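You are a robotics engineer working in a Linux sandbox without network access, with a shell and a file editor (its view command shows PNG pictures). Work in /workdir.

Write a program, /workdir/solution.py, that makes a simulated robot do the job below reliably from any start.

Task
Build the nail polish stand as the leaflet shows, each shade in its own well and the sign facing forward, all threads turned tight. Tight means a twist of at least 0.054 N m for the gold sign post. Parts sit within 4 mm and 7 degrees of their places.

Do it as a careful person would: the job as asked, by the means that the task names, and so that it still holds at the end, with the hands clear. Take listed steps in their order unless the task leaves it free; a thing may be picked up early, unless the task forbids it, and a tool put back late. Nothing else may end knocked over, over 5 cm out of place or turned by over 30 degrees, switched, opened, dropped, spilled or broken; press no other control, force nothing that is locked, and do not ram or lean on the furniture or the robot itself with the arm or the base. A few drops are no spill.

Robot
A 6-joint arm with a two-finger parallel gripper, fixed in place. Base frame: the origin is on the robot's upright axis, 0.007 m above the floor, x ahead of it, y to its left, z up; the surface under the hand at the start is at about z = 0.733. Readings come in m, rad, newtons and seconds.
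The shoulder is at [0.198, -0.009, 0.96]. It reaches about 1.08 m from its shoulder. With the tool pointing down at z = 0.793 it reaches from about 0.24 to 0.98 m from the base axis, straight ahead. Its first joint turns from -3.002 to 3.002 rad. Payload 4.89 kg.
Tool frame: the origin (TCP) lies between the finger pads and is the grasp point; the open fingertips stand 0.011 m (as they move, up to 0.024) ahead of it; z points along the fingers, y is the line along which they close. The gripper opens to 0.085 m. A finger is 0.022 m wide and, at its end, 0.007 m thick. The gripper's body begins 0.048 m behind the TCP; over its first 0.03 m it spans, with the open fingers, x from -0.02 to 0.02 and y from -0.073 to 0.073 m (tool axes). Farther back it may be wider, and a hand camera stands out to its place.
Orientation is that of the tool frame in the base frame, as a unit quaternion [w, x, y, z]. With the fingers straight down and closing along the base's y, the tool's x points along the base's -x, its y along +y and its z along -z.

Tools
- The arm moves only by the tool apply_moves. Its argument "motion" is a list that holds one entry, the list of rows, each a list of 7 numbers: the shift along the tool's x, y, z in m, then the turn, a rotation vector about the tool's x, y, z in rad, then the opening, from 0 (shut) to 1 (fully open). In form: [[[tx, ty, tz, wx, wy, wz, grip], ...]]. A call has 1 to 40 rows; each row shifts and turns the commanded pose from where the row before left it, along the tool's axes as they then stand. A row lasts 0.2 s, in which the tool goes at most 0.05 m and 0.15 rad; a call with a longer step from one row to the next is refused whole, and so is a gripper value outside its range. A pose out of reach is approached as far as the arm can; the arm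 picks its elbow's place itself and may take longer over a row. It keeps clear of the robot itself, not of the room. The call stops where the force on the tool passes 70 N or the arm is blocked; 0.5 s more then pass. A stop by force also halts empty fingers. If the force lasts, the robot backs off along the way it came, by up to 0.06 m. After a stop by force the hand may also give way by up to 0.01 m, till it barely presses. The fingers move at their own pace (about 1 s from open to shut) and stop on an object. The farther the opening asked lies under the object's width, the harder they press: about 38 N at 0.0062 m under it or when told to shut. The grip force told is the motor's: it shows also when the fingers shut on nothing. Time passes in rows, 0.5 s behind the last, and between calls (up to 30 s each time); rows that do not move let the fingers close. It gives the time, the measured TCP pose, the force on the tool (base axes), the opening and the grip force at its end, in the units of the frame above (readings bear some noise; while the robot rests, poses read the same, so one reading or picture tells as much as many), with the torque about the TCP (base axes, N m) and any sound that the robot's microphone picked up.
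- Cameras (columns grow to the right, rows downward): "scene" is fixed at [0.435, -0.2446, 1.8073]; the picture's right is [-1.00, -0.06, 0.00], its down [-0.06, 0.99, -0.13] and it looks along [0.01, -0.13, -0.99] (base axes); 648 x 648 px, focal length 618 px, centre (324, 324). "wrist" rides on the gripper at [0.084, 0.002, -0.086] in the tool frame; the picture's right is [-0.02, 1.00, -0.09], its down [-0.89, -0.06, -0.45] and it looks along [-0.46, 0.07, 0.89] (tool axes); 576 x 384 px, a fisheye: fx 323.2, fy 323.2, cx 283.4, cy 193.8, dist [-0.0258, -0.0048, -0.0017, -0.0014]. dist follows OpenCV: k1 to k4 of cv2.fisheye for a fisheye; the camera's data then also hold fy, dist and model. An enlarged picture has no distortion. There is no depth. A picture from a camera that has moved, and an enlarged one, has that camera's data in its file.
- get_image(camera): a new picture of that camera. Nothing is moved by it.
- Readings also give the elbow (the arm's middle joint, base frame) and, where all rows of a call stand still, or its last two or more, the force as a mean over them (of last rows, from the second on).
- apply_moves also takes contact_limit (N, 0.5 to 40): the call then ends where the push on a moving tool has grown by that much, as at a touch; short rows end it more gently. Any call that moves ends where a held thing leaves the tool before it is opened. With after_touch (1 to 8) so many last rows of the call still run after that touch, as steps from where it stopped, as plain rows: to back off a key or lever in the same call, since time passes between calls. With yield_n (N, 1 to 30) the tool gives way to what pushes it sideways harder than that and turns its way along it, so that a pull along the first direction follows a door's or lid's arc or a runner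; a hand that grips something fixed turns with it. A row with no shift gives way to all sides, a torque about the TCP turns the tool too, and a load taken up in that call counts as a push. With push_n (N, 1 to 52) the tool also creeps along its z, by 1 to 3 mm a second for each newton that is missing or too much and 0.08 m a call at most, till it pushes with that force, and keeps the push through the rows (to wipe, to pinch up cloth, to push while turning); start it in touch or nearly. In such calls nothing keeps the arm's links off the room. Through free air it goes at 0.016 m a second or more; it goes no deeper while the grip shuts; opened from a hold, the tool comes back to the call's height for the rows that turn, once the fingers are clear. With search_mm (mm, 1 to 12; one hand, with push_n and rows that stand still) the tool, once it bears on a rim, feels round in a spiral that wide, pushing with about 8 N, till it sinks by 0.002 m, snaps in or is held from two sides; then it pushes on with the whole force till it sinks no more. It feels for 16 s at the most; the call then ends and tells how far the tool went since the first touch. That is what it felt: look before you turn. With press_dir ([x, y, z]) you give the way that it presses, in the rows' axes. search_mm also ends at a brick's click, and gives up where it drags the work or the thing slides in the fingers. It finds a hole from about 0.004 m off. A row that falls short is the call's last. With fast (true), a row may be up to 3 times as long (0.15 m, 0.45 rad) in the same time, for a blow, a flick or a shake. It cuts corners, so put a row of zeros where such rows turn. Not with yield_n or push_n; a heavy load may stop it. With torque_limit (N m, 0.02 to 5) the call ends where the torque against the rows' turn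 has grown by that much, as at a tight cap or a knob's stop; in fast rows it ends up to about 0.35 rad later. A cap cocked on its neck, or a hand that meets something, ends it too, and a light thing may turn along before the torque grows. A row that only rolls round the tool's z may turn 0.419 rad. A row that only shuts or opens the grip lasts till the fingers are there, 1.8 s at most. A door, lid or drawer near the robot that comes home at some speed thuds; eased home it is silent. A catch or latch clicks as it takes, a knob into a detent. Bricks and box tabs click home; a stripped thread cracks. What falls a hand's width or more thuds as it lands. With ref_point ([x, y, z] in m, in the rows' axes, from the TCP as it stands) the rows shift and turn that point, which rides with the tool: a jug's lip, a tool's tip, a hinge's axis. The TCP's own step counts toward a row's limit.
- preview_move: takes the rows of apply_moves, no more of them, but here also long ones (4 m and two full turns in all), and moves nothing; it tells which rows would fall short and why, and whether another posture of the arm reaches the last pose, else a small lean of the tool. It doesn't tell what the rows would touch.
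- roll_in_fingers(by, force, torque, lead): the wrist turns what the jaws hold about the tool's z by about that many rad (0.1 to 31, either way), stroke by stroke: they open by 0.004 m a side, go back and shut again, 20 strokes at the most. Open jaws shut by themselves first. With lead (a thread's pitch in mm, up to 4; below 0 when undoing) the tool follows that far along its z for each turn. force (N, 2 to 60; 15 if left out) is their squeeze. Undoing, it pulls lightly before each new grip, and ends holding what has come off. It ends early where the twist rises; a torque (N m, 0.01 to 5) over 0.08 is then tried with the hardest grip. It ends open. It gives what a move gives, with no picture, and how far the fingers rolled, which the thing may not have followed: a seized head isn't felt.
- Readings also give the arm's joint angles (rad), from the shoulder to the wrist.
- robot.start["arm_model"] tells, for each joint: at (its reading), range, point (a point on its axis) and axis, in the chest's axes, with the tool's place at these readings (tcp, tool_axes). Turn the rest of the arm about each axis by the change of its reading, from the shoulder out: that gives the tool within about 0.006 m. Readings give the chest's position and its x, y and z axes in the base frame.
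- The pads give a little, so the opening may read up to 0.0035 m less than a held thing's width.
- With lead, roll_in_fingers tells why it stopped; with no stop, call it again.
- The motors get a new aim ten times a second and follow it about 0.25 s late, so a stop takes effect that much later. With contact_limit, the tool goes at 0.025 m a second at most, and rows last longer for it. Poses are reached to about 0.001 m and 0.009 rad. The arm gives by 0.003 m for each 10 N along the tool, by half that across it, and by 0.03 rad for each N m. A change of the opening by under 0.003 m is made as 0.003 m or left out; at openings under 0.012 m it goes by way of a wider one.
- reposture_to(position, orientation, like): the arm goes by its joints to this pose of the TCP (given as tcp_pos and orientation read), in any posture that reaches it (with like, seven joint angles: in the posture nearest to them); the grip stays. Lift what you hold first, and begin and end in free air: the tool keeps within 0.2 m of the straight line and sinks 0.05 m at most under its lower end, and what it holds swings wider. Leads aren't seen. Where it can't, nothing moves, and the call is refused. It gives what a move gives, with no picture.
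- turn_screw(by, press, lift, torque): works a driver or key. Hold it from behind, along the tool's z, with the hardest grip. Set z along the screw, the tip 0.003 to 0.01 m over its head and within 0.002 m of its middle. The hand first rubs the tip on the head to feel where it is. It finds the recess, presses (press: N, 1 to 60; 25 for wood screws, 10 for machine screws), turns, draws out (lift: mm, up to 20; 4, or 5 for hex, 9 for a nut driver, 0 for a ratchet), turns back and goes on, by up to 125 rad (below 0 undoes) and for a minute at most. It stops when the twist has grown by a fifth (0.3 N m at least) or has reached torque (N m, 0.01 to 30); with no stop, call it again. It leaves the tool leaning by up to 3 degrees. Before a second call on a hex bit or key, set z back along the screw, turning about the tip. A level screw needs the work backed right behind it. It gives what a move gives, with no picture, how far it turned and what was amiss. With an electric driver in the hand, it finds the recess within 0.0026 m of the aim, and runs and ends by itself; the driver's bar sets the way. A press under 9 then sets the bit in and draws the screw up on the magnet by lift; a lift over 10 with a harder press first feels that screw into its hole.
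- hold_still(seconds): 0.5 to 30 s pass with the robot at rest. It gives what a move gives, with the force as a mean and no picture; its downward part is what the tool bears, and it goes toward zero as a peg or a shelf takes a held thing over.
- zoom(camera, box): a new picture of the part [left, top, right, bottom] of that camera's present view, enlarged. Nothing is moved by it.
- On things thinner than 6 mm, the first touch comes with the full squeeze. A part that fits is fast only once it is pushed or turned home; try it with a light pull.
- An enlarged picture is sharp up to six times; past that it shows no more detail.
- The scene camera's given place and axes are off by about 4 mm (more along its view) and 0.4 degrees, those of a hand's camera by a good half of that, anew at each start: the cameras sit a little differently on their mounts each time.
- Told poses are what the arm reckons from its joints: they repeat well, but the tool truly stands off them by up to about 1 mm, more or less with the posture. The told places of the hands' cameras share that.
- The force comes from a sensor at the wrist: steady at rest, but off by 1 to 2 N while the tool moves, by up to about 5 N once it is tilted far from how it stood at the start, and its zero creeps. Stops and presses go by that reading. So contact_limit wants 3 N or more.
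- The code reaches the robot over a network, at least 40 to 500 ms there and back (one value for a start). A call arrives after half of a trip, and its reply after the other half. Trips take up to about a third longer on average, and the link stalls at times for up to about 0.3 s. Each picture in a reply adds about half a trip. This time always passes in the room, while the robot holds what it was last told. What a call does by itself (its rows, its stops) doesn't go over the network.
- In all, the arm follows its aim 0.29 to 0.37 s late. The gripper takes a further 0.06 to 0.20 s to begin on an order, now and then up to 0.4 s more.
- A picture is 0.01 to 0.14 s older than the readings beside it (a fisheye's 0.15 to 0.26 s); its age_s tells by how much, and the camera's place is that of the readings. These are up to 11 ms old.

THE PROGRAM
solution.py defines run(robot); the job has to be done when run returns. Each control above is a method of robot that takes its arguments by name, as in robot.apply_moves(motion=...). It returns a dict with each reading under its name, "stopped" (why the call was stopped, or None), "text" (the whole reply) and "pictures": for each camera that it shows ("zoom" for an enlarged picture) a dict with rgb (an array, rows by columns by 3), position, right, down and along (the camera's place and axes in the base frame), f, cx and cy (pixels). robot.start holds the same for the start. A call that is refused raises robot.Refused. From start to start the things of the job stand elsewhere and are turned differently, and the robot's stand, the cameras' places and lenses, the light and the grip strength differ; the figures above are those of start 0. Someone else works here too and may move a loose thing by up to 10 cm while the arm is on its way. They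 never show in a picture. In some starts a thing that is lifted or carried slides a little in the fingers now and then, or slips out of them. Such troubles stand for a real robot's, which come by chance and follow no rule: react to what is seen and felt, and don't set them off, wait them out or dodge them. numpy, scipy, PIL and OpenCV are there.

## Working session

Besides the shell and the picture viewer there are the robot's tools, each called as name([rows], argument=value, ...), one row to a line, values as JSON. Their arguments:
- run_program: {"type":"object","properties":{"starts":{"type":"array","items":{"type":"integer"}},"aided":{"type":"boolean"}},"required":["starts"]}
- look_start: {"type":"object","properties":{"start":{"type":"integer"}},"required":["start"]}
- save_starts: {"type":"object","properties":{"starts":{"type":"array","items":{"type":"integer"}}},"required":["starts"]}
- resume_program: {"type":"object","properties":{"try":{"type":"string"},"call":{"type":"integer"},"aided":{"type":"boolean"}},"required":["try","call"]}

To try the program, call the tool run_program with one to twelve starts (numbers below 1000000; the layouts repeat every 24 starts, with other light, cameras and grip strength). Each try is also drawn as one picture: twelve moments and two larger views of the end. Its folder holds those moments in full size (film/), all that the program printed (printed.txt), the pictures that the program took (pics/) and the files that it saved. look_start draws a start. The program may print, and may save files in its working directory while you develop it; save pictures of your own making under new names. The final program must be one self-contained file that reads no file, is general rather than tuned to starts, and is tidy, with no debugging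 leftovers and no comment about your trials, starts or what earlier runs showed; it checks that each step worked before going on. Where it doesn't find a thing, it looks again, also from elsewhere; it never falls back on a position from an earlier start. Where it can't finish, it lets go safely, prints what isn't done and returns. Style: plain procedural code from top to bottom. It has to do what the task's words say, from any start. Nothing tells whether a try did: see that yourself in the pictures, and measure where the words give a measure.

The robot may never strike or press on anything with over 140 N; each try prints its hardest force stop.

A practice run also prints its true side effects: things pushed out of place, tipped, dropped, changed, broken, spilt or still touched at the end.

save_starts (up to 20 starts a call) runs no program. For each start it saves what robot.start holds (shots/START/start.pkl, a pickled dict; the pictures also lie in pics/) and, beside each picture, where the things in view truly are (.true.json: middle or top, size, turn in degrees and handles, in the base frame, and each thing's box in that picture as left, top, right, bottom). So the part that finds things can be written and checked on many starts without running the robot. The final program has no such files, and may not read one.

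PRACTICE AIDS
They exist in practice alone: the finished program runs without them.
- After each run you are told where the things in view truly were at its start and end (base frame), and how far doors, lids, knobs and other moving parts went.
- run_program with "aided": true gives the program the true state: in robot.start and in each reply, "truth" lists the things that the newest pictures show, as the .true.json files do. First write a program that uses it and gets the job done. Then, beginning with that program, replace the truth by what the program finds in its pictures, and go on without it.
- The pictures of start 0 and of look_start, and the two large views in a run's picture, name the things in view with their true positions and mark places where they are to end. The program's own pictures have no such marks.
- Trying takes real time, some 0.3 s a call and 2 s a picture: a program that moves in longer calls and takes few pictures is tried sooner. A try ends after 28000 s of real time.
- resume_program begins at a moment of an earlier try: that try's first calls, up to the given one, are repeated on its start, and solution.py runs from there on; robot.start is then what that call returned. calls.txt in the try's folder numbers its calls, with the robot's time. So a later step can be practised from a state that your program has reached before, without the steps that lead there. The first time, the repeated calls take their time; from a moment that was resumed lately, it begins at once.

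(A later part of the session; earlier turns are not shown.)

```bash
cd /workdir && cat src/40_shapes.py src/45_fit.py
```

```text
# -------------------------------------------------------------------- shapes
# The kit's proportions in mm; its true size is measured on the base plate. All
# frames have x to the right, y to the rear and z up, as the part is built in.

KIT = dict(
    mat_x=390.3, mat_y=165.0, mat_shift=-29.7, mat_h=12.7, leaf_x=200.0, leaf_y=170.0, leaf_shift=-97.0,
    plate_x=120.0, plate_y=84.6, plate_h=15.8, slot_x=98.1, slot_y=-10.4, slot_w=3.5, slot_l=50.7, slot_h=11.6,
    stud_x=60.0, stud_y=73.1, stud_r=2.45, stud_h=11.1,
    post_r=6.95, post_h=156.2, pin_r=3.9, pin_h=177.0,
    side_w=2.85, tongue_l=49.9, tongue_h=12.1, step_l=46.0, step_h=32.0, first_h=23.7,
    tab_l=7.85, tab_h=16.0,
    rail_x=112.0, rail_y=19.9, rail_h=17.6, well_pitch=44.0, well_r=13.45, well_h=13.2, eye_w=3.75, eye_l=8.8,
    body_r=12.5, body_h=31.4, neck_h=39.7, cap_r=7.25, top_r=6.95, top_h=73.0,
    sign_x=94.8, sign_h=54.8, sign_back=-7.3, sign_front=-12.0, socket_r=7.8, socket_h=25.6,
    bore_r=4.4)
ROUND = ("post", "bottle")


def slab_edges(outline, low, high, axes=(0, 1, 2), hole=False):
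    """Edge samples (point, tangent, both face normals) of an extruded outline.

    The outline runs anticlockwise; of a hole only the upper rim is kept."""
    outline, rows = np.array(outline, float), []
    for before, start, end in zip(np.roll(outline, 1, 0), outline, np.roll(outline, -1, 0)):
        came, goes = unit(start - before), unit(end - start)
        wall = np.array([goes[1], -goes[0], 0]) * (-1 if hole else 1)
        count = max(3, round(length(end - start) / 3.5))
        for share in (np.arange(count) + 0.5) / count:
            for height, face in [(high, UP)] if hole else [(high, UP), (low, -UP)]:
                rows.append([[*(start + share * (end - start)), height], [*goes, 0], wall, face])
        if not hole and came[0] * goes[1] - came[1] * goes[0] > 0:
            count = max(3, round((high - low) / 3.5))
            for share in (np.arange(count) + 0.75) / (count + 0.5):
                rows.append([[*start, low + share * (high - low)], UP, wall, [came[1], -came[0], 0]])
    return np.array(rows, float)[:, :, np.argsort(axes)]


def lathe_edges(profile, middle=(0, 0)):
    """Edge samples of a turned shape whose (radius, height) profile runs upward."""
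    profile, rows = np.array(profile, float), []
    slopes = unit(np.diff(profile, axis=0))
    normals = slopes[:, ::-1] * [1, -1]

    def spun(pair, angle):
        return [pair[0] * np.cos(angle), pair[0] * np.sin(angle), pair[1]]

    for start, end, slope, normal in zip(profile, profile[1:], slopes, normals):
        count = round(abs(end[1] - start[1]) / 3.5) if normal[0] > 0 else 0
        for share in (np.arange(count) + 0.5) / max(count, 1):
            for angle in np.arange(32) * np.pi / 16:
                rows.append([spun(start + share * (end - start), angle), spun(slope, angle),
                             spun(normal, angle - np.pi / 32), spun(normal, angle + np.pi / 32)])
    for ring, below, above in zip(profile[1:], normals, normals[1:]):
        for angle in np.linspace(0, 2 * np.pi, max(10, round(2.2 * ring[0])), endpoint=False):
            rows.append([spun(ring, angle), spun([1, 0], angle + np.pi / 2),
                         spun(below, angle), spun(above, angle)])
    rows = np.array(rows)
    rows[:, 0, :2] += middle
    return rows


def oblong(half_x, half_y, x=0.0, y=0.0):
    return np.array([[-1, -1], [1, -1], [1, 1], [-1, 1]]) * [half_x, half_y] + [x, y]


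def block(half_x, half_y, low, high, x=0.0, y=0.0):
    """A solid box as middle, half sizes and a flag that it is not round."""
    return [x, y, (low + high) / 2, half_x, half_y, (high - low) / 2, 0]


def drum(radius, low, high, x=0.0, y=0.0):
    return [x, y, (low + high) / 2, radius, radius, (high - low) / 2, 1]


def mat_shape(k):
    """The mat in the frame of the plate on it, with its holders and the table under it."""
    top, table = -k["plate_h"], -k["plate_h"] - k["mat_h"]
    solids = [block(k["mat_x"], k["mat_y"], table, top, 0, k["mat_shift"]), block(900, 600, table - 60, table)]
    solids += [block(46, 3.1, top, top + 8, 224.5, y + edge) for y in (49.5, 104.5) for edge in (-6.9, 6.9)]
    solids += [drum(2.5, top, top + 12, x, y) for x, y in ((-311, 100.5), (-191, 100.5), (349.5, 104.5), (349.5, 49.5))]
    return [slab_edges(oblong(k["mat_x"], k["mat_y"], 0, k["mat_shift"]), table, top)], solids


def leaflet_shape(k):
    """The propped up leaflet: x along its foot and y up its page, from under its view from above."""
    return ([slab_edges(oblong(k["leaf_x"], k["leaf_y"], k["leaf_shift"], k["leaf_y"]), -2, 0)],
            [block(k["leaf_x"], k["leaf_y"], -80, 0, k["leaf_shift"], k["leaf_y"])])


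def plate_shape(k):
    edges = [slab_edges(oblong(k["plate_x"], k["plate_y"]), -k["plate_h"], 0)]
    solids = [block(k["plate_x"], k["plate_y"], -k["plate_h"], 0)]
    radius, height = k["stud_r"], k["stud_h"]
    for end in (-1, 1):
        slot = oblong(k["slot_w"], k["slot_l"], end * k["slot_x"], k["slot_y"])
        stud = (end * k["stud_x"], k["stud_y"])
        edges += [slab_edges(slot, 0, 0, hole=True),
                  lathe_edges([(radius, 0), (radius, height - 0.6), (radius - 0.6, height),
                               (0, height)], stud)]
        solids.append(drum(radius, 0, height, *stud))
    return edges, solids


def post_shape(k):
    profile = [(0, 0), (k["post_r"], 0), (k["post_r"], k["post_h"]), (k["pin_r"], k["post_h"])]
    pin = [(k["pin_r"], k["post_h"]), (k["pin_r"], k["pin_h"] - 3), (k["pin_r"] - 1.5, k["pin_h"]),
           (0, k["pin_h"])]
    return ([lathe_edges(profile), lathe_edges(pin)],
            [drum(k["post_r"], 0, k["post_h"]), drum(k["pin_r"], k["post_h"], k["pin_h"] - 1)])


def side_shape(k):
    half, foot = k["step_l"] / 2, k["tongue_h"]
    outline = [(-3 * half, foot), (-k["tongue_l"], foot), (-k["tongue_l"], 0), (k["tongue_l"], 0),
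               (k["tongue_l"], foot), (3 * half, foot)]
    solids = [block(k["side_w"], k["tongue_l"], 0, foot + 2)]
    for row in (2, 1, 0):
        y, z = (row - 1) * k["step_l"], k["first_h"] + row * k["step_h"]
        outline += [(y + half, z), (y + k["tab_l"], z), (y + k["tab_l"], z + k["tab_h"]),
                    (y - k["tab_l"], z + k["tab_h"]), (y - k["tab_l"], z), (y - half, z)]
        solids += [block(k["side_w"], half, foot, z, 0, y),
                   block(k["side_w"], k["tab_l"], z - 2, z + k["tab_h"], 0, y)]
    return [slab_edges(outline, -k["side_w"], k["side_w"], axes=(1, 2, 0))], solids


def rail_shape(k):
    top, radius = k["rail_h"], k["well_r"]
    edges = [slab_edges(oblong(k["rail_x"], k["rail_y"]), 0, top)]
    edges += [slab_edges(oblong(k["eye_w"], k["eye_l"], end * k["slot_x"]), 0, top, hole=True)
              for end in (-1, 1)]
    edges += [lathe_edges([(radius + 1, top), (radius, top), (radius, top - 1)],
                          ((column - 1.5) * k["well_pitch"], 0)) for column in range(4)]
    return edges, [block(k["rail_x"], k["rail_y"], 0, top)]


def bottle_shape(k):
    body, shoulder, neck = k["body_r"], k["body_h"], k["neck_h"]
    profile = [(0, 0), (body - 1.5, 0), (body, 1.8), (body, shoulder),
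               (body - 1.6, 0.45 * shoulder + 0.55 * neck), (k["cap_r"], neck)]
    cap = [(k["cap_r"], neck), (k["top_r"], k["top_h"] - 1.3), (k["top_r"] - 1.2, k["top_h"]),
           (0, k["top_h"])]
    return ([lathe_edges(profile), lathe_edges(cap)],
            [drum(body, 1, shoulder + 1), drum(k["top_r"] + 0.3, shoulder, k["top_h"] - 0.6)])


def sign_shape(k):
    depth, y = (k["sign_back"] - k["sign_front"]) / 2, (k["sign_back"] + k["sign_front"]) / 2
    edges = [slab_edges(oblong(k["sign_x"], depth, 0, y), 0, k["sign_h"])]
    solids = [block(k["sign_x"], depth, 0, k["sign_h"], 0, y)]
    for x in (-k["stud_x"], k["stud_x"]):
        edges.append(lathe_edges([(0, 0), (k["socket_r"], 0), (k["socket_r"], k["socket_h"]),
                                  (k["bore_r"], k["socket_h"]), (k["bore_r"], 0)], (x, 0)))
        solids.append(drum(k["socket_r"], 0, k["socket_h"], x))
    return edges, solids


def in_metres(solids, scale=1.0):
    return np.array(solids, float) * ([scale * MM] * 6 + [1])


def build_shapes(scale):
    """Edge samples and solids of every kind of part, at the kit's true size."""
    makers = dict(mat=mat_shape, leaflet=leaflet_shape, plate=plate_shape, post=post_shape,
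                  side=side_shape, rail=rail_shape, bottle=bottle_shape, sign=sign_shape)
    BENCH.update(scale=scale, edges={}, solids={})
    for kind, maker in makers.items():
        edges, solids = maker(KIT)
        BENCH["edges"][kind] = np.concatenate(edges) * np.array([scale * MM, 1, 1, 1])[:, None]
        BENCH["solids"][kind] = in_metres(solids, scale)


def size(name):
    return KIT[name] * BENCH["scale"] * MM


def fingertip(width):
    """How far the fingertips stand ahead of the TCP at this opening."""
    return np.sqrt(0.0575 ** 2 - (width / 2 - 0.0057) ** 2) - 0.033


def gripper_solids(width):
    """The gripper as boxes in the tool frame; the pads come first."""
    gap, tip = width / 2 / MM, fingertip(width) / MM
    elbow = 62 + 0.26 * gap
    solids = [block(11, 3.4, tip - 38, tip, 0, hand * (gap + 3.4)) for hand in (-1, 1)]
    for hand in (-1, 1):
        solids += [block(7.5, 3.2, tip - 38, tip - 6, 0, hand * (gap + 9.8)),
                   block(14, 7, tip - 50, tip - 37, 0, hand * (gap + 8)),
                   block(14, 15, tip - 58, tip - 43, 0, hand * (gap + 17))]
        for share in (0.3, 0.65, 1.0):
            inner, outer = gap + 3 + share * (4 - gap), gap + 32 + share * (elbow - gap - 32)
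            low = tip - 58 - 38 * share
            solids.append(block(19.5, (outer - inner) / 2, low - 8 * share, low + 14, 0,
                                hand * (outer + inner) / 2))
    solids += [block(14, 22, -90, -49), block(20, 43, -106, -72), drum(39, -240, -104)]
    return in_metres(solids)


@lru_cache(maxsize=None)
def hand_points(millimetres):
    """Points along the edges of the gripper and its camera at an opening, in the tool frame."""
    x, y, z = ARM["mount"][:3, 3] / MM
    extras = in_metres([block(12, 19, -124, -85, -43), block(20, 22, z - 36, z + 6, x, y),
                        block(18, 8, -130, -106, 55)])
    points = []
    for solid in np.concatenate([gripper_solids(millimetres * MM), extras]):
        spacing = 4 * MM + 0.07 * abs(solid[2])
        ticks = [np.linspace(-1, 1, 2 + int(2 * half / spacing)) for half in solid[3:6]]
        lattice = np.stack(np.meshgrid(*ticks), axis=-1).reshape(-1, 3)
        lattice = lattice[(np.abs(lattice) == 1).sum(axis=1) > 1]
        if solid[6]:
            lattice[:, :2] = unit(lattice[:, :2])
        points.append(solid[:3] + lattice * solid[3:6])
    return np.concatenate(points)


def placed(solids, frame):
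    """Solids as frames, half sizes and round flags in the frame's parent."""
    frames = np.repeat(frame[None], len(solids), axis=0)
    frames[:, :3, 3] = carry(frame, solids[:, :3])
    return frames, solids[:, 3:6], solids[:, 6] > 0


def parts_of(*kinds):
    return [part for part in BENCH["parts"] if part["kind"] in kinds]


def parts_being(*states):
    """The things on the bench that are "fixed", "loose" or "built" into the stand."""
    return [part for part in BENCH["parts"] if part["state"] in states]


def body_of(part):
    return placed(BENCH["solids"][part["kind"]], part["pose"])


def outline_of(part):
    """Points all over a part's edges."""
    edges = BENCH["edges"][part["kind"]]
    return carry(part["pose"], edges[::len(edges) // 400 * 2 + 1, 0])


def middle_of(part):
    points = BENCH["edges"][part["kind"]][:, 0]
    return carry(part["pose"], (points.min(axis=0) + points.max(axis=0)) / 2)


def joined(tables):
    return tuple(np.concatenate(column) for column in zip(*tables))


def bodies(parts, but=None):
    """The solids of all these parts but one."""
    return joined([body_of(part) for part in parts if part is not but]) or None


def within(body, points):
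    """Points in the frame of each solid: an array of solids by points by 3."""
    return (points[None] - body[0][:, None, :3, 3]) @ body[0][:, :3, :3]


def distances(body, points):
    """Signed distance of each point to the nearest solid."""
    local = within(body, points)
    over = np.abs(local) - body[1][:, None]
    over[body[2], :, 0] = np.linalg.norm(local[body[2], :, :2], axis=-1) - body[1][body[2], :1]
    over[body[2], :, 1] = -1.0
    return (np.linalg.norm(np.maximum(over, 0), axis=-1) + np.minimum(over.max(axis=-1), 0)).min(axis=0)


def hidden(body, points, eye, swell):
    """Whether solids, grown by swell, lie between each point and the eye."""
    half = (body[1] + swell)[:, None]
    start = within(body, points)
    ray = within(body, eye[None]) - start + 1e-9
    one, other = (-half - start) / ray, (half - start) / ray
    enter, leave = np.minimum(one, other).max(axis=-1), np.maximum(one, other).min(axis=-1)
    square = (ray[..., :2] ** 2).sum(axis=-1)
    nearest = -(start[..., :2] * ray[..., :2]).sum(axis=-1) / square
    chord = nearest ** 2 - ((start[..., :2] ** 2).sum(axis=-1) - half[..., 0] ** 2) / square
    chord = np.where(body[2][:, None], np.sqrt(np.maximum(chord, 0)), np.inf)
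    enter, leave = np.maximum(enter, nearest - chord), np.minimum(leave, nearest + chord)
    return (np.maximum(enter, 0) < np.minimum(leave, 0.9)).any(axis=0)


# ------------------------------------------------- fitting shapes to pictures

def facing_edges(part, eye):
    """Which samples of the part's outline and sharp creases face an eye, and which are outline."""
    edges = BENCH["edges"][part["kind"]]
    sight = unit(carry(inverse(part["pose"]), eye) - edges[:, 0])
    facing = np.einsum("nk,njk->nj", sight, edges[:, 2:])
    outline = (facing[:, 0] > 0) != (facing[:, 1] > 0)
    crease = (facing.min(axis=1) > 0.12) & ((edges[:, 2] * edges[:, 3]).sum(axis=1) < 0.1)
    chosen = np.flatnonzero((outline | crease) & (np.abs((sight * edges[:, 1]).sum(axis=1)) < 0.97))
    return chosen[~hidden(body_of(part), carry(part["pose"], edges[chosen, 0]), eye, -0.6 * MM)], outline


def visible_edges(part, view, others=None):
    """The part's edge samples that a view can show, with their pixels and directions."""
    edges, frame, eye = BENCH["edges"][part["kind"]], part["pose"], view["pose"][:3, 3]
    chosen, outline = facing_edges(part, eye)
    points = carry(frame, edges[chosen, 0])
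    pixels, seen = project(view, points)
    if others is not None:
        seen &= ~hidden(others, points + 2 * MM * unit(eye - points), eye, 0.5 * MM)
    seen &= ~hidden(view["hand"], points, eye, MM)
    edges, points, pixels = edges[chosen[seen]], points[seen], pixels[seen]
    along = unit(project(view, points + MM * edges[:, 1] @ frame[:3, :3].T)[0] - pixels)
    normal = along[:, ::-1] * [1, -1]
    outward = project(view, points + MM * (edges[:, 2] + edges[:, 3]) @ frame[:3, :3].T)[0] - pixels
    normal *= np.where((normal * outward).sum(axis=1) < 0, -1, 1)[:, None]
    return dict(view=view, local=edges[:, 0], pixels=pixels, along=along, normal=normal,
                outline=outline[chosen[seen]],
                metres=(points - eye) @ view["pose"][:3, 2] / view["f"])


def seek_edges(found, reach):
    """Add the three clearest picture edges across each sample, with their worth."""
    span = int(np.clip(reach / np.median(found["metres"]), 4, 70))
    ticks = np.arange(-span - 4, span + 5)
    spots = (found["pixels"][:, None, None] + found["normal"][:, None, None] * ticks[:, None, None]
             + found["along"][:, None, None] * np.array([-2.4, -1.2, 0, 1.2, 2.4])[:, None])
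    profile = sample(found["view"]["rgb"], spots).mean(axis=2)
    slope = np.linalg.norm(ndimage.gaussian_filter1d(profile, 0.8, axis=1, order=1), axis=-1)
    before, here, after = slope[:, 3:-5], slope[:, 4:-4], slope[:, 5:-3]
    contrast = here / (profile[:, 4:-4].mean(axis=-1) + 30)
    worth = np.where((here > before) & (here >= after), contrast ** 2 / (contrast ** 2 + 0.05 ** 2), 0)
    offset = ticks[4:-4] + 0.5 * (after - before) / np.maximum(2 * here - before - after, 1e-6)
    best = np.argsort(-worth * (1 - 0.3 * np.abs(ticks[4:-4]) / span), axis=1)[:, :3]
    found.update(offsets=np.take_along_axis(offset, best, 1), worth=np.take_along_axis(worth, best, 1))
    return found


def edge_errors(found, frame, spread, grow=1.0):
    """Per sample: its place, its distance from the likeliest edge, that one's gradient, a weight."""
    view, points = found["view"], carry(frame, found["local"] * grow)
    pixels = project(view, points)[0]
    moved = ((pixels - found["pixels"]) * found["normal"]).sum(axis=1)
    misses = (moved[:, None] - found["offsets"]) * found["metres"][:, None]
    spread = np.maximum(spread, 0.7 * found["metres"])[:, None]
    weights = found["worth"] / (1 + (misses / spread) ** 2) ** 2
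    pick = np.arange(len(points)), weights.argmax(axis=1)
    lean = ((pixels - view["centre"]) * found["normal"]).sum(axis=1) / view["f"]
    gradient = np.column_stack([found["normal"], -lean]) @ view["pose"][:3, :3].T
    return points, misses[pick], gradient, weights[pick]


def gather_edges(part, views, others, reach):
    middles = body_of(part)[0][:, :3, 3]
    found = [visible_edges(part, view, others) for view in views if project(view, middles)[1].any()]
    return [seek_edges(each, reach) for each in found if len(each["local"]) > 5]


def match(found, frame):
    """The share of samples that lie on a picture edge, in the directions where it is least."""
    faint = [dict(each, worth=each["worth"] / (0.09 + 0.91 * each["worth"])) for each in found]
    _, _, gradient, weights = joined([edge_errors(each, frame, 1.5 * MM) for each in faint])
    shares = eigvalsh(gradient.T * weights @ gradient, gradient.T @ gradient + 1e-6 * np.eye(3))
    return float(shares[:2].mean() * len(weights) / (len(weights) + 6))


def fit(part, views, freedom, reaches, others=None, about=None):
    """Move a part onto its edges in the views; returns how well they match, 0 to 1.

    freedom gives the likely error of its pose (three shifts, three turns) in the
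    frame about, which by default is level and at the part's origin."""
    about = pose(part["pose"][:3, 3]) if about is None else about
    first, change = inverse(about) @ part["pose"], np.zeros(6)
    stiffness = np.diag((MM / np.maximum(freedom, 1e-7)) ** 2)
    for reach in reaches:
        found = gather_edges(part, views, others, reach)
        if not found:
            return 0.0
        for spread in reach * np.array([0.8, 0.6, 0.45, 0.35, 0.3]):
            points, misses, gradient, weights = joined(
                [edge_errors(each, part["pose"], spread) for each in found])
            gradient = gradient @ about[:3, :3]
            arms = carry(inverse(about), points) - change[:3]
            slopes = np.hstack([gradient, np.cross(arms, gradient)])
            change -= np.linalg.solve(slopes.T * weights @ slopes + stiffness,
                                      slopes.T @ (weights * misses) + stiffness @ change)
            part["pose"] = about @ pose(change[:3], turn(change[3:])) @ first
    return match(found, part["pose"])


def settle(part, views, others, leans=1):
    """Fit a loose part, letting it lean only where the pictures clearly say so.

    leans is the number of first guesses at how it may lean."""
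    middle, first = pose(middle_of(part)), part["pose"]
    part["match"] = fit(part, views, [0.01, 0.01, 0.002, 0, 0, 0.1], [0.008, 0.004, 0.0025], others, middle)
    for lean in 0.1 * np.array([[0, 0], [1, 0], [-1, 0], [0, 1], [0, -1]])[:leans] @ first[:3, :2].T:
        if part["match"] < 0.8:
            leaning = dict(part, pose=middle @ pose(axes=turn(lean)) @ inverse(middle) @ first)
            leaning["match"] = fit(leaning, views, [0.01] * 3 + [0.1] * 3,
                                   [0.014, 0.01, 0.006, 0.004, 0.0025][2 * lean.any():], others, middle)
            if leaning["match"] > part["match"] + 0.08:
                part.update(leaning)
    if part["kind"] in ROUND and abs(part["pose"][2, 2]) < 0.7:
        part["pose"] = part["pose"] @ level_pose([0, 0, 0], heading(part["pose"][2]) - np.pi / 2)
    return part["match"]


def fit_lens(parts, views, reaches):
    """Solve for the kit's size and the hand camera's true mounting along with the parts' places."""
    likely = [0.05] + [0.004] * 3 + [0.008] * 3 + [0.01, 0.01, 0.01, 0.1] * len(parts)
    stiffness = np.diag((MM / np.array(likely)) ** 2)
    for reach in reaches:
        found, grow = [gather_edges(part, views, bodies(parts, part), reach) for part in parts], 1.0
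        for spread in reach * np.array([0.8, 0.6, 0.45, 0.35, 0.3]):
            known = np.r_[BENCH["scale"] * grow - 1, ARM["lens"][:3, 3],
                          turn_vector(ARM["lens"][:3, :3]), np.zeros(4 * len(parts))]
            matrix, pull = stiffness.copy(), stiffness @ known
            for index, part in enumerate(parts):
                columns = np.r_[0:7, 7 + 4 * index:11 + 4 * index]
                for each in found[index]:
                    points, misses, gradient, weights = edge_errors(each, part["pose"], spread, grow)
                    arms, camera = points - part["pose"][:3, 3], each["view"]["pose"]
                    local = gradient @ camera[:3, :3]
                    slopes = np.column_stack([(arms * gradient).sum(axis=1), -local,
                                              -np.cross(carry(inverse(camera), points), local),
                                              gradient, np.cross(arms, gradient)[:, 2]])
                    matrix[np.ix_(columns, columns)] += slopes.T * weights @ slopes
                    pull[columns] += slopes.T @ (weights * misses)
            step = -np.linalg.solve(matrix, pull)
            grow *= 1 + step[0]
            ARM["lens"] = ARM["lens"] @ pose(step[1:4], turn(step[4:7]))
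            for part, move in zip(parts, step[7:].reshape(-1, 4)):
                part["pose"] = pose(part["pose"][:3, 3] + move[:3], turn(UP * move[3]) @ part["pose"][:3, :3])
            for view in views:
                view["pose"] = view["told"] @ ARM["lens"]
        build_shapes(BENCH["scale"] * grow)
```

```bash
cd /workdir && cat src/50_find.py src/55_detect.py src/60_shades.py src/65_travel.py
```

```text
# ---------------------------------------------------------- finding the bench

def beyond(kind, local):
    """How far points in a flat part's frame lie outside its rim."""
    solid = BENCH["solids"][kind][0]
    return (np.abs(local[..., :2] - solid[:2]) - solid[3:5]).max(axis=-1)


def table_height():
    return BENCH["mat"][2, 3] - size("plate_h") - size("mat_h")


def ground(points):
    """Height of the table, mat, plate or rail under points."""
    heights = np.full(len(points), table_height())
    for part in parts_of("mat", "plate", "rail"):
        over = beyond(part["kind"], carry(inverse(part["pose"]), points)) < 0
        solid = BENCH["solids"][part["kind"]][0]
        heights[over] = np.maximum(heights[over], part["pose"][2, 3] + solid[2] + solid[5])
    return heights


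def find_mat(views, level):
    """Rough pose of the base plate, from the green mat round it."""
    cell, reach = 0.008, 70
    xs, ys = np.arange(-0.7, 1.5, cell), np.arange(-1.4, 1.4, cell)
    grid = np.stack([*np.meshgrid(xs, ys), np.full((len(ys), len(xs)), level)], axis=-1)
    votes = np.zeros(grid.shape[:2], np.float32)
    for view in views:
        pixels, seen = project(view, grid)
        colour = sample(cv2.GaussianBlur(view["rgb"], (0, 0), 1.0), pixels) + 6
        green = np.log(colour[..., 1] / (0.75 * colour[..., 0] + 0.25 * colour[..., 2]))
        green[colour[..., 1] < 40] = 0
        split = np.percentile(green[seen], 98) - 0.12 if seen.any() else 0
        votes += seen * np.clip((green - split) / 0.06, -1, 1)
    ticks = np.arange(-reach, reach + 1) * cell
    around = np.stack(np.meshgrid(ticks, ticks), axis=-1)
    best = (-np.inf, None)
    for yaw in np.radians(np.arange(0, 360, 3)):
        local = around @ turn(UP * yaw)[:2, :2]
        off_mat, on_plate = beyond("mat", local), beyond("plate", local) < 0
        pattern = np.where(on_plate, -1.5, np.where(off_mat < 0, 1.0, -0.7 * (off_mat < 0.05)))
        pattern = (pattern / np.abs(pattern).sum()).astype(np.float32)
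        _, score, _, (column, row) = cv2.minMaxLoc(cv2.matchTemplate(votes, pattern, cv2.TM_CCORR))
        if score > best[0]:
            best = (score, level_pose(grid[row + reach, column + reach], yaw))
    return best[1]



# ---------------------------------------------------------- finding the parts

CELL, LAYER = 2 * MM, 4 * MM
SURE = 0.6


def resting(kind, axes):
    """The pose of a part, turned like this, that rests on level ground round the origin."""
    points = BENCH["edges"][kind][:, 0] @ axes.T
    middle = (points.min(axis=0) + points.max(axis=0)) / 2
    return pose([-middle[0], -middle[1], -points[:, 2].min()], axes)


def resting_poses(kind):
    """The ways in which a part can rest, upright first."""
    quarter = np.pi / 2
    lean = np.arctan2(size("socket_r") - size("sign_back"), size("sign_h") - size("socket_h"))
    turns = dict(bottle=[[quarter, 0, 0]], post=[[quarter, 0, 0]],
                 side=[[0, quarter, 0], [0, -quarter, 0]],
                 rail=[[quarter, 0, 0], [2 * quarter, 0, 0]],
                 sign=[[quarter, 0, 0], [-quarter, 0, 0], [-quarter - lean, 0, 0]])[kind]
    return [resting(kind, turn(vector)) for vector in [[0, 0, 0]] + turns]


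def edge_votes(view, frame, known):
    """Per pixel, the xx, yy and xy terms of a form that is large along the edge seen there."""
    rgb = cv2.GaussianBlur(view["rgb"], (0, 0), 1.0)
    field = ((np.gradient(rgb, axis=1) + 1j * np.gradient(rgb, axis=0)) ** 2).sum(axis=-1)
    field = field / (np.abs(field) + (0.025 * (rgb.mean(axis=-1) + 30)) ** 2)
    fresh = np.ones(field.shape, np.uint8)
    for part in known:
        edges = visible_edges(part, view)
        stroke = edges["along"] * 1.75 * MM / edges["metres"][:, None]
        strokes = np.stack([edges["pixels"] - stroke, edges["pixels"] + stroke], axis=1)
        cv2.polylines(fresh, list(np.rint(strokes).astype(np.int32)), False, 0, 7)
    field = ndimage.gaussian_filter(field * fresh, 1.3)[::2, ::2]
    rows, columns = 2 * np.indices(field.shape)
    ray = unit(np.dstack([columns - view["centre"][0], rows - view["centre"][1], 0 * rows + view["f"]]))
    angle = np.angle(field) / 2
    across = unit(np.cross(ray, np.dstack([-np.sin(angle), np.cos(angle), 0 * angle])))
    axes = view["pose"][:3, :3].T @ frame[:3, :3]
    along, across = np.cross(across, ray) @ axes, across @ axes
    terms = [np.abs(field) * (along[..., i] * along[..., j] - across[..., i] * across[..., j])
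             for i, j in ((0, 0), (1, 1), (0, 1))]
    return np.dstack(terms + [np.ones(field.shape)]).astype(np.float32)


def edge_volume(views, low, high, known):
    """The views' mean edge votes in cells over a piece of the table (corners in the mat's frame)."""
    frame = BENCH["mat"] @ pose([*low, table_height() - BENCH["mat"][2, 3]])
    columns, rows = np.ceil((np.array(high) - low) / CELL).astype(int)
    votes = [edge_votes(view, frame, known) for view in views]
    cells = np.zeros((round(0.21 / LAYER), rows, columns, 3), np.float32)
    for layer in range(len(cells)):
        total = np.zeros((rows, columns, 4), np.float32)
        for view, vote in zip(views, votes):
            seen = inverse(view["pose"]) @ frame @ pose(UP * layer * LAYER)
            lens = [[view["f"], 0, view["centre"][0]], [0, view["f"], view["centre"][1]], [0, 0, 2]]
            total += cv2.warpPerspective(vote, lens @ (seen[:3, [0, 1, 3]] * [CELL, CELL, 1]),
                                         (columns, rows), flags=cv2.INTER_LINEAR | cv2.WARP_INVERSE_MAP)
        cells[layer] = total[..., :3] / (total[..., 3:] + 1)
    return frame, cells


def pattern_of(kind, rest):
    """A random choice of the edge samples (point, tangent) that a resting part shows from above."""
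    part, samples = dict(kind=kind, pose=rest), []
    for angle in np.arange(12) * np.pi / 6 + 0.1:
        eye = np.array([np.cos(angle), np.sin(angle), 1.5])
        samples.append(BENCH["edges"][kind][facing_edges(part, eye)[0], :2])
    samples = np.concatenate(samples)
    rarity = 1 / (((samples[:, 1] @ samples[::7, 1].T) ** 2).mean(axis=1) + 0.05)
    samples = np.random.default_rng(0).choice(samples, 400, p=rarity / rarity.sum())
    return carry(rest, samples[:, 0]), samples[:, 1] @ rest[:3, :3].T


def likely_places(volume, kind, rest, count):
    """The poses at which a resting part's pattern gathers the most votes, with their scores."""
    frame, cells = volume
    points, tangents = pattern_of(kind, rest)
    spun = kind in ROUND and rest[2, 2] > 0.9
    stride, radius = (1 if spun else 2), np.linalg.norm(points[:, :2], axis=1).max()
    yaws = np.array([0.0]) if spun else np.arange(0, 2 * np.pi, 2 * CELL / radius)
    spots = np.indices(cells.shape[1:3])[::-1, ::stride, ::stride].reshape(2, -1).T
    floors = ground(frame[:3, 3] + CELL * spots @ frame[:3, :2].T) - frame[2, 3]
    strides = np.array([1, cells.shape[2], cells.shape[1] * cells.shape[2]])
    origins, flat = np.column_stack([spots, np.rint(floors / LAYER)]).astype(int) @ strides, cells.reshape(-1, 3)
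    found = []
    for yaw in yaws:
        offsets = np.rint(points @ turn(UP * yaw).T / [CELL, CELL, LAYER]).astype(int) @ strides
        x, y, z = turn(UP * yaw) @ tangents.T
        forms = (np.column_stack([x * x - z * z, y * y - z * z, 2 * x * y]) * (1 + z * z)[:, None]).astype(np.float32)
        kept, scores = np.arange(len(spots)), np.zeros(len(spots), np.float32)
        for index, (offset, form) in enumerate(zip(offsets, forms)):
            scores += flat.take(origins[kept] + offset, axis=0, mode="clip") @ form
            if index in ((100, 200) if spun else (20, 50, 100)):
                best = np.argpartition(-scores, len(kept) // 8)[:len(kept) // 8 + 1]
                kept, scores = kept[best], scores[best]
        found.append(np.column_stack([scores / len(forms), spots[kept] * CELL, floors[kept], 0 * kept + yaw]))
    found, places = np.concatenate(found), []
    while len(found) and len(places) < count:
        score, x, y, z, yaw = found[found[:, 0].argmax()]
        places.append((score, frame @ level_pose([x, y, z], yaw) @ rest))
        found = found[(np.hypot(found[:, 1] - x, found[:, 2] - y) > 0.015 + radius / 8)
                      | ((np.abs(wrap(found[:, 4] - yaw)) > 2) & (kind != "rail"))]
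    return places


def clashes(part, parts):
    """Whether a part would share its room with any of these."""
    lattice = np.indices((5, 5, 5)).reshape(3, -1).T * 0.32 - 0.64
    frames, halves, _ = body_of(part)
    inner = np.concatenate([carry(frame, lattice * half) for frame, half in zip(frames, halves)])
    return (distances(bodies(parts), inner) < 0).mean() > 0.1


def best_apart(candidates, known, count):
    """The best matching candidates that have room beside each other and the known parts."""
    chosen = []
    for part in sorted(candidates, key=lambda part: -part["match"]):
        if len(chosen) < count and part["match"] > 0.3 and not clashes(part, known + chosen):
            chosen.append(part)
    return chosen


def spot(kind, count, views, low, high, known):
    """The likeliest parts of a kind that the views show in a piece of the table, and two spares."""
    volume, candidates = edge_volume(views, low, high, known), []
    rests = resting_poses(kind)
    for rest in rests + [shifted(rest, UP * 0.01) for rest in rests]:
        for _, frame in likely_places(volume, kind, rest, (count if rest is rests[0] else 1) + 4):
            candidates.append(dict(kind=kind, name=kind, state="loose", pose=frame))
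            settle(candidates[-1], views, bodies(known))
        chosen = best_apart(candidates, known, count + 2)
        if sum(part["match"] > SURE for part in chosen) >= count:
            break
    return chosen


# -------------------------------------------------------------------- shades

SHADES = dict(white=(109, 112, 120), grey=(63, 66, 75), black=(28, 29, 32), brown=(52, 37, 31),
              red=(85, 28, 33), orange=(103, 57, 25), yellow=(106, 94, 28), pink=(113, 79, 95),
              green=(32, 69, 39), teal=(27, 79, 88), blue=(30, 41, 95), purple=(60, 35, 86))


def name_shades(colours):
    """The names of twelve colours, one of each shade, and their mean misfit."""
    def balanced(values):
        logs = np.log(np.array(values, float) + 8)
        logs -= logs.mean(axis=0)
        logs -= 0.4 * logs.mean(axis=1, keepdims=True)
        return logs / (logs.std() + 1e-6)

    misfit = np.linalg.norm(balanced(colours)[:, None] - balanced(list(SHADES.values())), axis=-1)
    rows, columns = linear_sum_assignment(misfit ** 2)
    return [list(SHADES)[column] for column in columns], misfit[rows, columns].mean()


def colour_of(bottle, views):
    """Median colour of the top of a bottle's cap in the views that show it."""
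    points = carry(bottle["pose"], np.outer(size("top_h") - np.arange(1, 5) * MM, UP))
    samples = [np.zeros((0, 3))]
    for view in views:
        pixels, seen = project(view, points)
        screens = joined([bodies(BENCH["parts"], bottle), view["hand"]])
        samples.append(sample(view["rgb"], pixels)[seen & ~hidden(screens, points, view["pose"][:3, 3], MM)])
    samples = np.concatenate(samples)
    return np.median(samples, axis=0) if len(samples) else np.zeros(3)


def well_place(row, column):
    """Where a well lies over the plate; rows count from the front, columns from the left."""
    return [(column - 1.5) * size("well_pitch"), size("slot_y") + (row - 1) * size("step_l")]


def read_key(view):
    """The shades in the leaflet's view from above, row by row from the front left.

    Returns their misfit, their names and the pixels of the panel's corners."""
    grey = cv2.GaussianBlur(view["rgb"].mean(axis=-1), (0, 0), 0.8)
    paper = cv2.dilate(cv2.medianBlur(grey, 5), np.ones((41, 41), np.uint8))
    plate = oblong(size("plate_x"), size("plate_y"))
    discs = np.array([well_place(row, column) for row in range(3) for column in range(4)])
    discs = discs[:, None] + (np.indices((9, 9)).reshape(2, -1).T - 4) * 2 * MM
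    best = (np.inf, None, None)
    for contour in cv2.findContours((grey < 0.45 * paper).astype(np.uint8), cv2.RETR_LIST,
                                    cv2.CHAIN_APPROX_SIMPLE)[0]:
        hull = cv2.convexHull(contour)
        corners = cv2.approxPolyDP(hull, 0.025 * cv2.arcLength(hull, True), True)[:, 0]
        if len(corners) != 4 or cv2.contourArea(hull) < 3000:
            continue
        rays = rays_through(view, corners) @ BENCH["mat"][:3, :3]
        flat = rays[:, :2] / -rays[:, 2:]
        corners = corners[np.argsort([heading(corner) for corner in flat - flat.mean(axis=0)])]
        warp = cv2.getPerspectiveTransform(plate.astype(np.float32), corners.astype(np.float32))
        names, misfit = name_shades(np.median(sample(view["rgb"], cv2.perspectiveTransform(discs, warp)), axis=1))
        if misfit < best[0]:
            best = (misfit, names, corners)
    return best


# ------------------------------------------------------- moving over the bench

def load_points(width=None):
    """Points on the hand and on what it holds, in the tool frame."""
    points = hand_points(round((ARM["width"] if width is None else width) / MM))
    if not ARM["held"]:
        return points
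    return np.concatenate([points, outline_of(dict(ARM["held"], pose=ARM["hold"]))])


def room(points, obstacles, enough=0.04):
    """The least distance from these points to the obstacles, counted up to enough."""
    frames, halves, _ = obstacles
    extents = np.einsum("nij,nj->ni", np.abs(frames[:, :3, :3]), halves) + enough
    low, high = frames[:, :3, 3] - extents, frames[:, :3, 3] + extents
    near = np.all((low < points.max(axis=0)) & (high > points.min(axis=0)), axis=1)
    if not near.any():
        return enough
    points = points[points[:, 2] < high[near, 2].max()]
    return min(enough, distances([column[near] for column in obstacles], points).min())


def arm_room(tool, obstacles):
    """How far the wrist and the forearm stay from the obstacles at a tool pose."""
    places = posture(tool)["places"]
    tubes = np.linspace([carry(tool, [0, 0, -0.2]), *places[:-1]], places, 14).reshape(-1, 3)
    return min(room(places[:3], obstacles, 0.1) - 0.068, room(tubes, obstacles, 0.08) - 0.047)


def skyline():
    """Height of the tallest loose part, wherever it may have been moved."""
    tops = [outline_of(part)[:, 2].max() for part in parts_being("loose") if part is not ARM["held"]]
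    return max(tops + [BENCH["mat"][2, 3] + BENCH["unseen"]])


def above(tool, width=None):
    """A pose raised until the hand and its load are over every loose part."""
    lowest = carry(tool, load_points(width))[:, 2].min()
    return drawn_in(shifted(tool, UP * max(0.03, skyline() + 0.02 - lowest)))


def fly(target):
    """Go to a pose by the lowest way that clears everything; returns whether it was reached."""
    start, points, obstacles = ARM["aim"], load_points(), bodies(BENCH["parts"], ARM["held"])
    lowest = [carry(frame, points)[:, 2].min() for frame in (start, target)]
    far = (length((target - start)[:2, 3]) > 0.03
           or length(turn_vector(start[:3, :3].T @ target[:3, :3])) > 0.3)
    for level in (skyline() + 0.02 if far else min(lowest)) + np.arange(0, 0.3, 0.015):
        raised = [drawn_in(shifted(frame, UP * max(0, level - low)))
                  for frame, low in zip((start, target), lowest)]
        path = sweep(*raised)
        if all(min(room(carry(frame, points), obstacles, 0.025), arm_room(frame, obstacles))
               > (0.024 if far else 0.008) for frame in path):
            break
    reply = send(line(start, raised[0]) + path + line(raised[1], target), 4)
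    if reply["stopped"] or length((ARM["tool"] - target)[:3, 3]) > 0.01: log("  FLY", reply["stopped"], six(inverse(target) @ ARM["tool"]), ARM["tool"][:3, 3])  # dev
    return not reply["stopped"] and length((ARM["tool"] - target)[:3, 3]) < 0.01


def look_at(target, yaw, pitch, distance):
    """Bring the camera to the nearest possible viewpoint; yaw counts from the mat's rear."""
    points, obstacles, floor = load_points(), bodies(BENCH["parts"], ARM["held"]), skyline() + 0.03
    yaw += heading(BENCH["mat"][:3, 1])
    changes = [(turned, tipped) for turned in np.arange(-3, 3.1, 0.25)
               for tipped in np.arange(-0.8, 0.8, 0.1) if -0.5 < pitch + tipped < 0.45]
    for turned, tipped in sorted(changes, key=lambda change: 0.5 * abs(change[0]) + abs(change[1])):
        for farther in (0, 0.05, 0.1):
            tool = viewpoint(target, yaw + turned, pitch + tipped, distance + farther)
            hand = carry(tool, points)
            if (reachable(tool) and hand[:, 2].min() > floor and room(hand, obstacles) > 0.03
                    and carry(inverse(BENCH["mat"]), hand)[:, 1].max() < 0.36):
                return fly(tool)
    return False


def overviews(stations):
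    """Wide pictures of places on the table, given as x, y, yaw and pitch."""
    return [shoot_window(np.array([0, -0.17]), 0.5) for x, y, yaw, pitch in stations
            if look_at(carry(BENCH["mat"], [x, y, 0]), yaw, pitch, 0.42)]


def stations_round(point):
    """Viewpoints from which one place is seen from all sides."""
    x, y, _ = carry(inverse(BENCH["mat"]), point)
    return [(x, y, yaw, pitch) for yaw, pitch in ((-2.2, 0), (-1.1, -0.2), (0, 0.2), (1.1, -0.2), (2.2, 0))]


def stations_all_over(turned):
    """Viewpoints from which the whole table is seen from several sides."""
    xs = (0.4, 0.2, 0.0, -0.2, -0.38)
    passes = ((-0.13, 0, 0.15), (0.1, 0, -0.2), (-0.08, -1.4, -0.1), (0.12, -1.9, 0), (0.12, 1.9, 0),
              (-0.08, 1.4, -0.1))
    return [(x, y, turned + yaw, pitch) for index, (y, yaw, pitch) in enumerate(passes)
            for x in (xs[::-1] if index % 2 else xs)]


def close_views(part):
    """Pictures of a part from several sides."""
    return [shoot(outline_of(part), 0.02) for yaw in (-1.6, 0, 1.6)
            if look_at(middle_of(part), yaw, -0.05, 0.27)]
```

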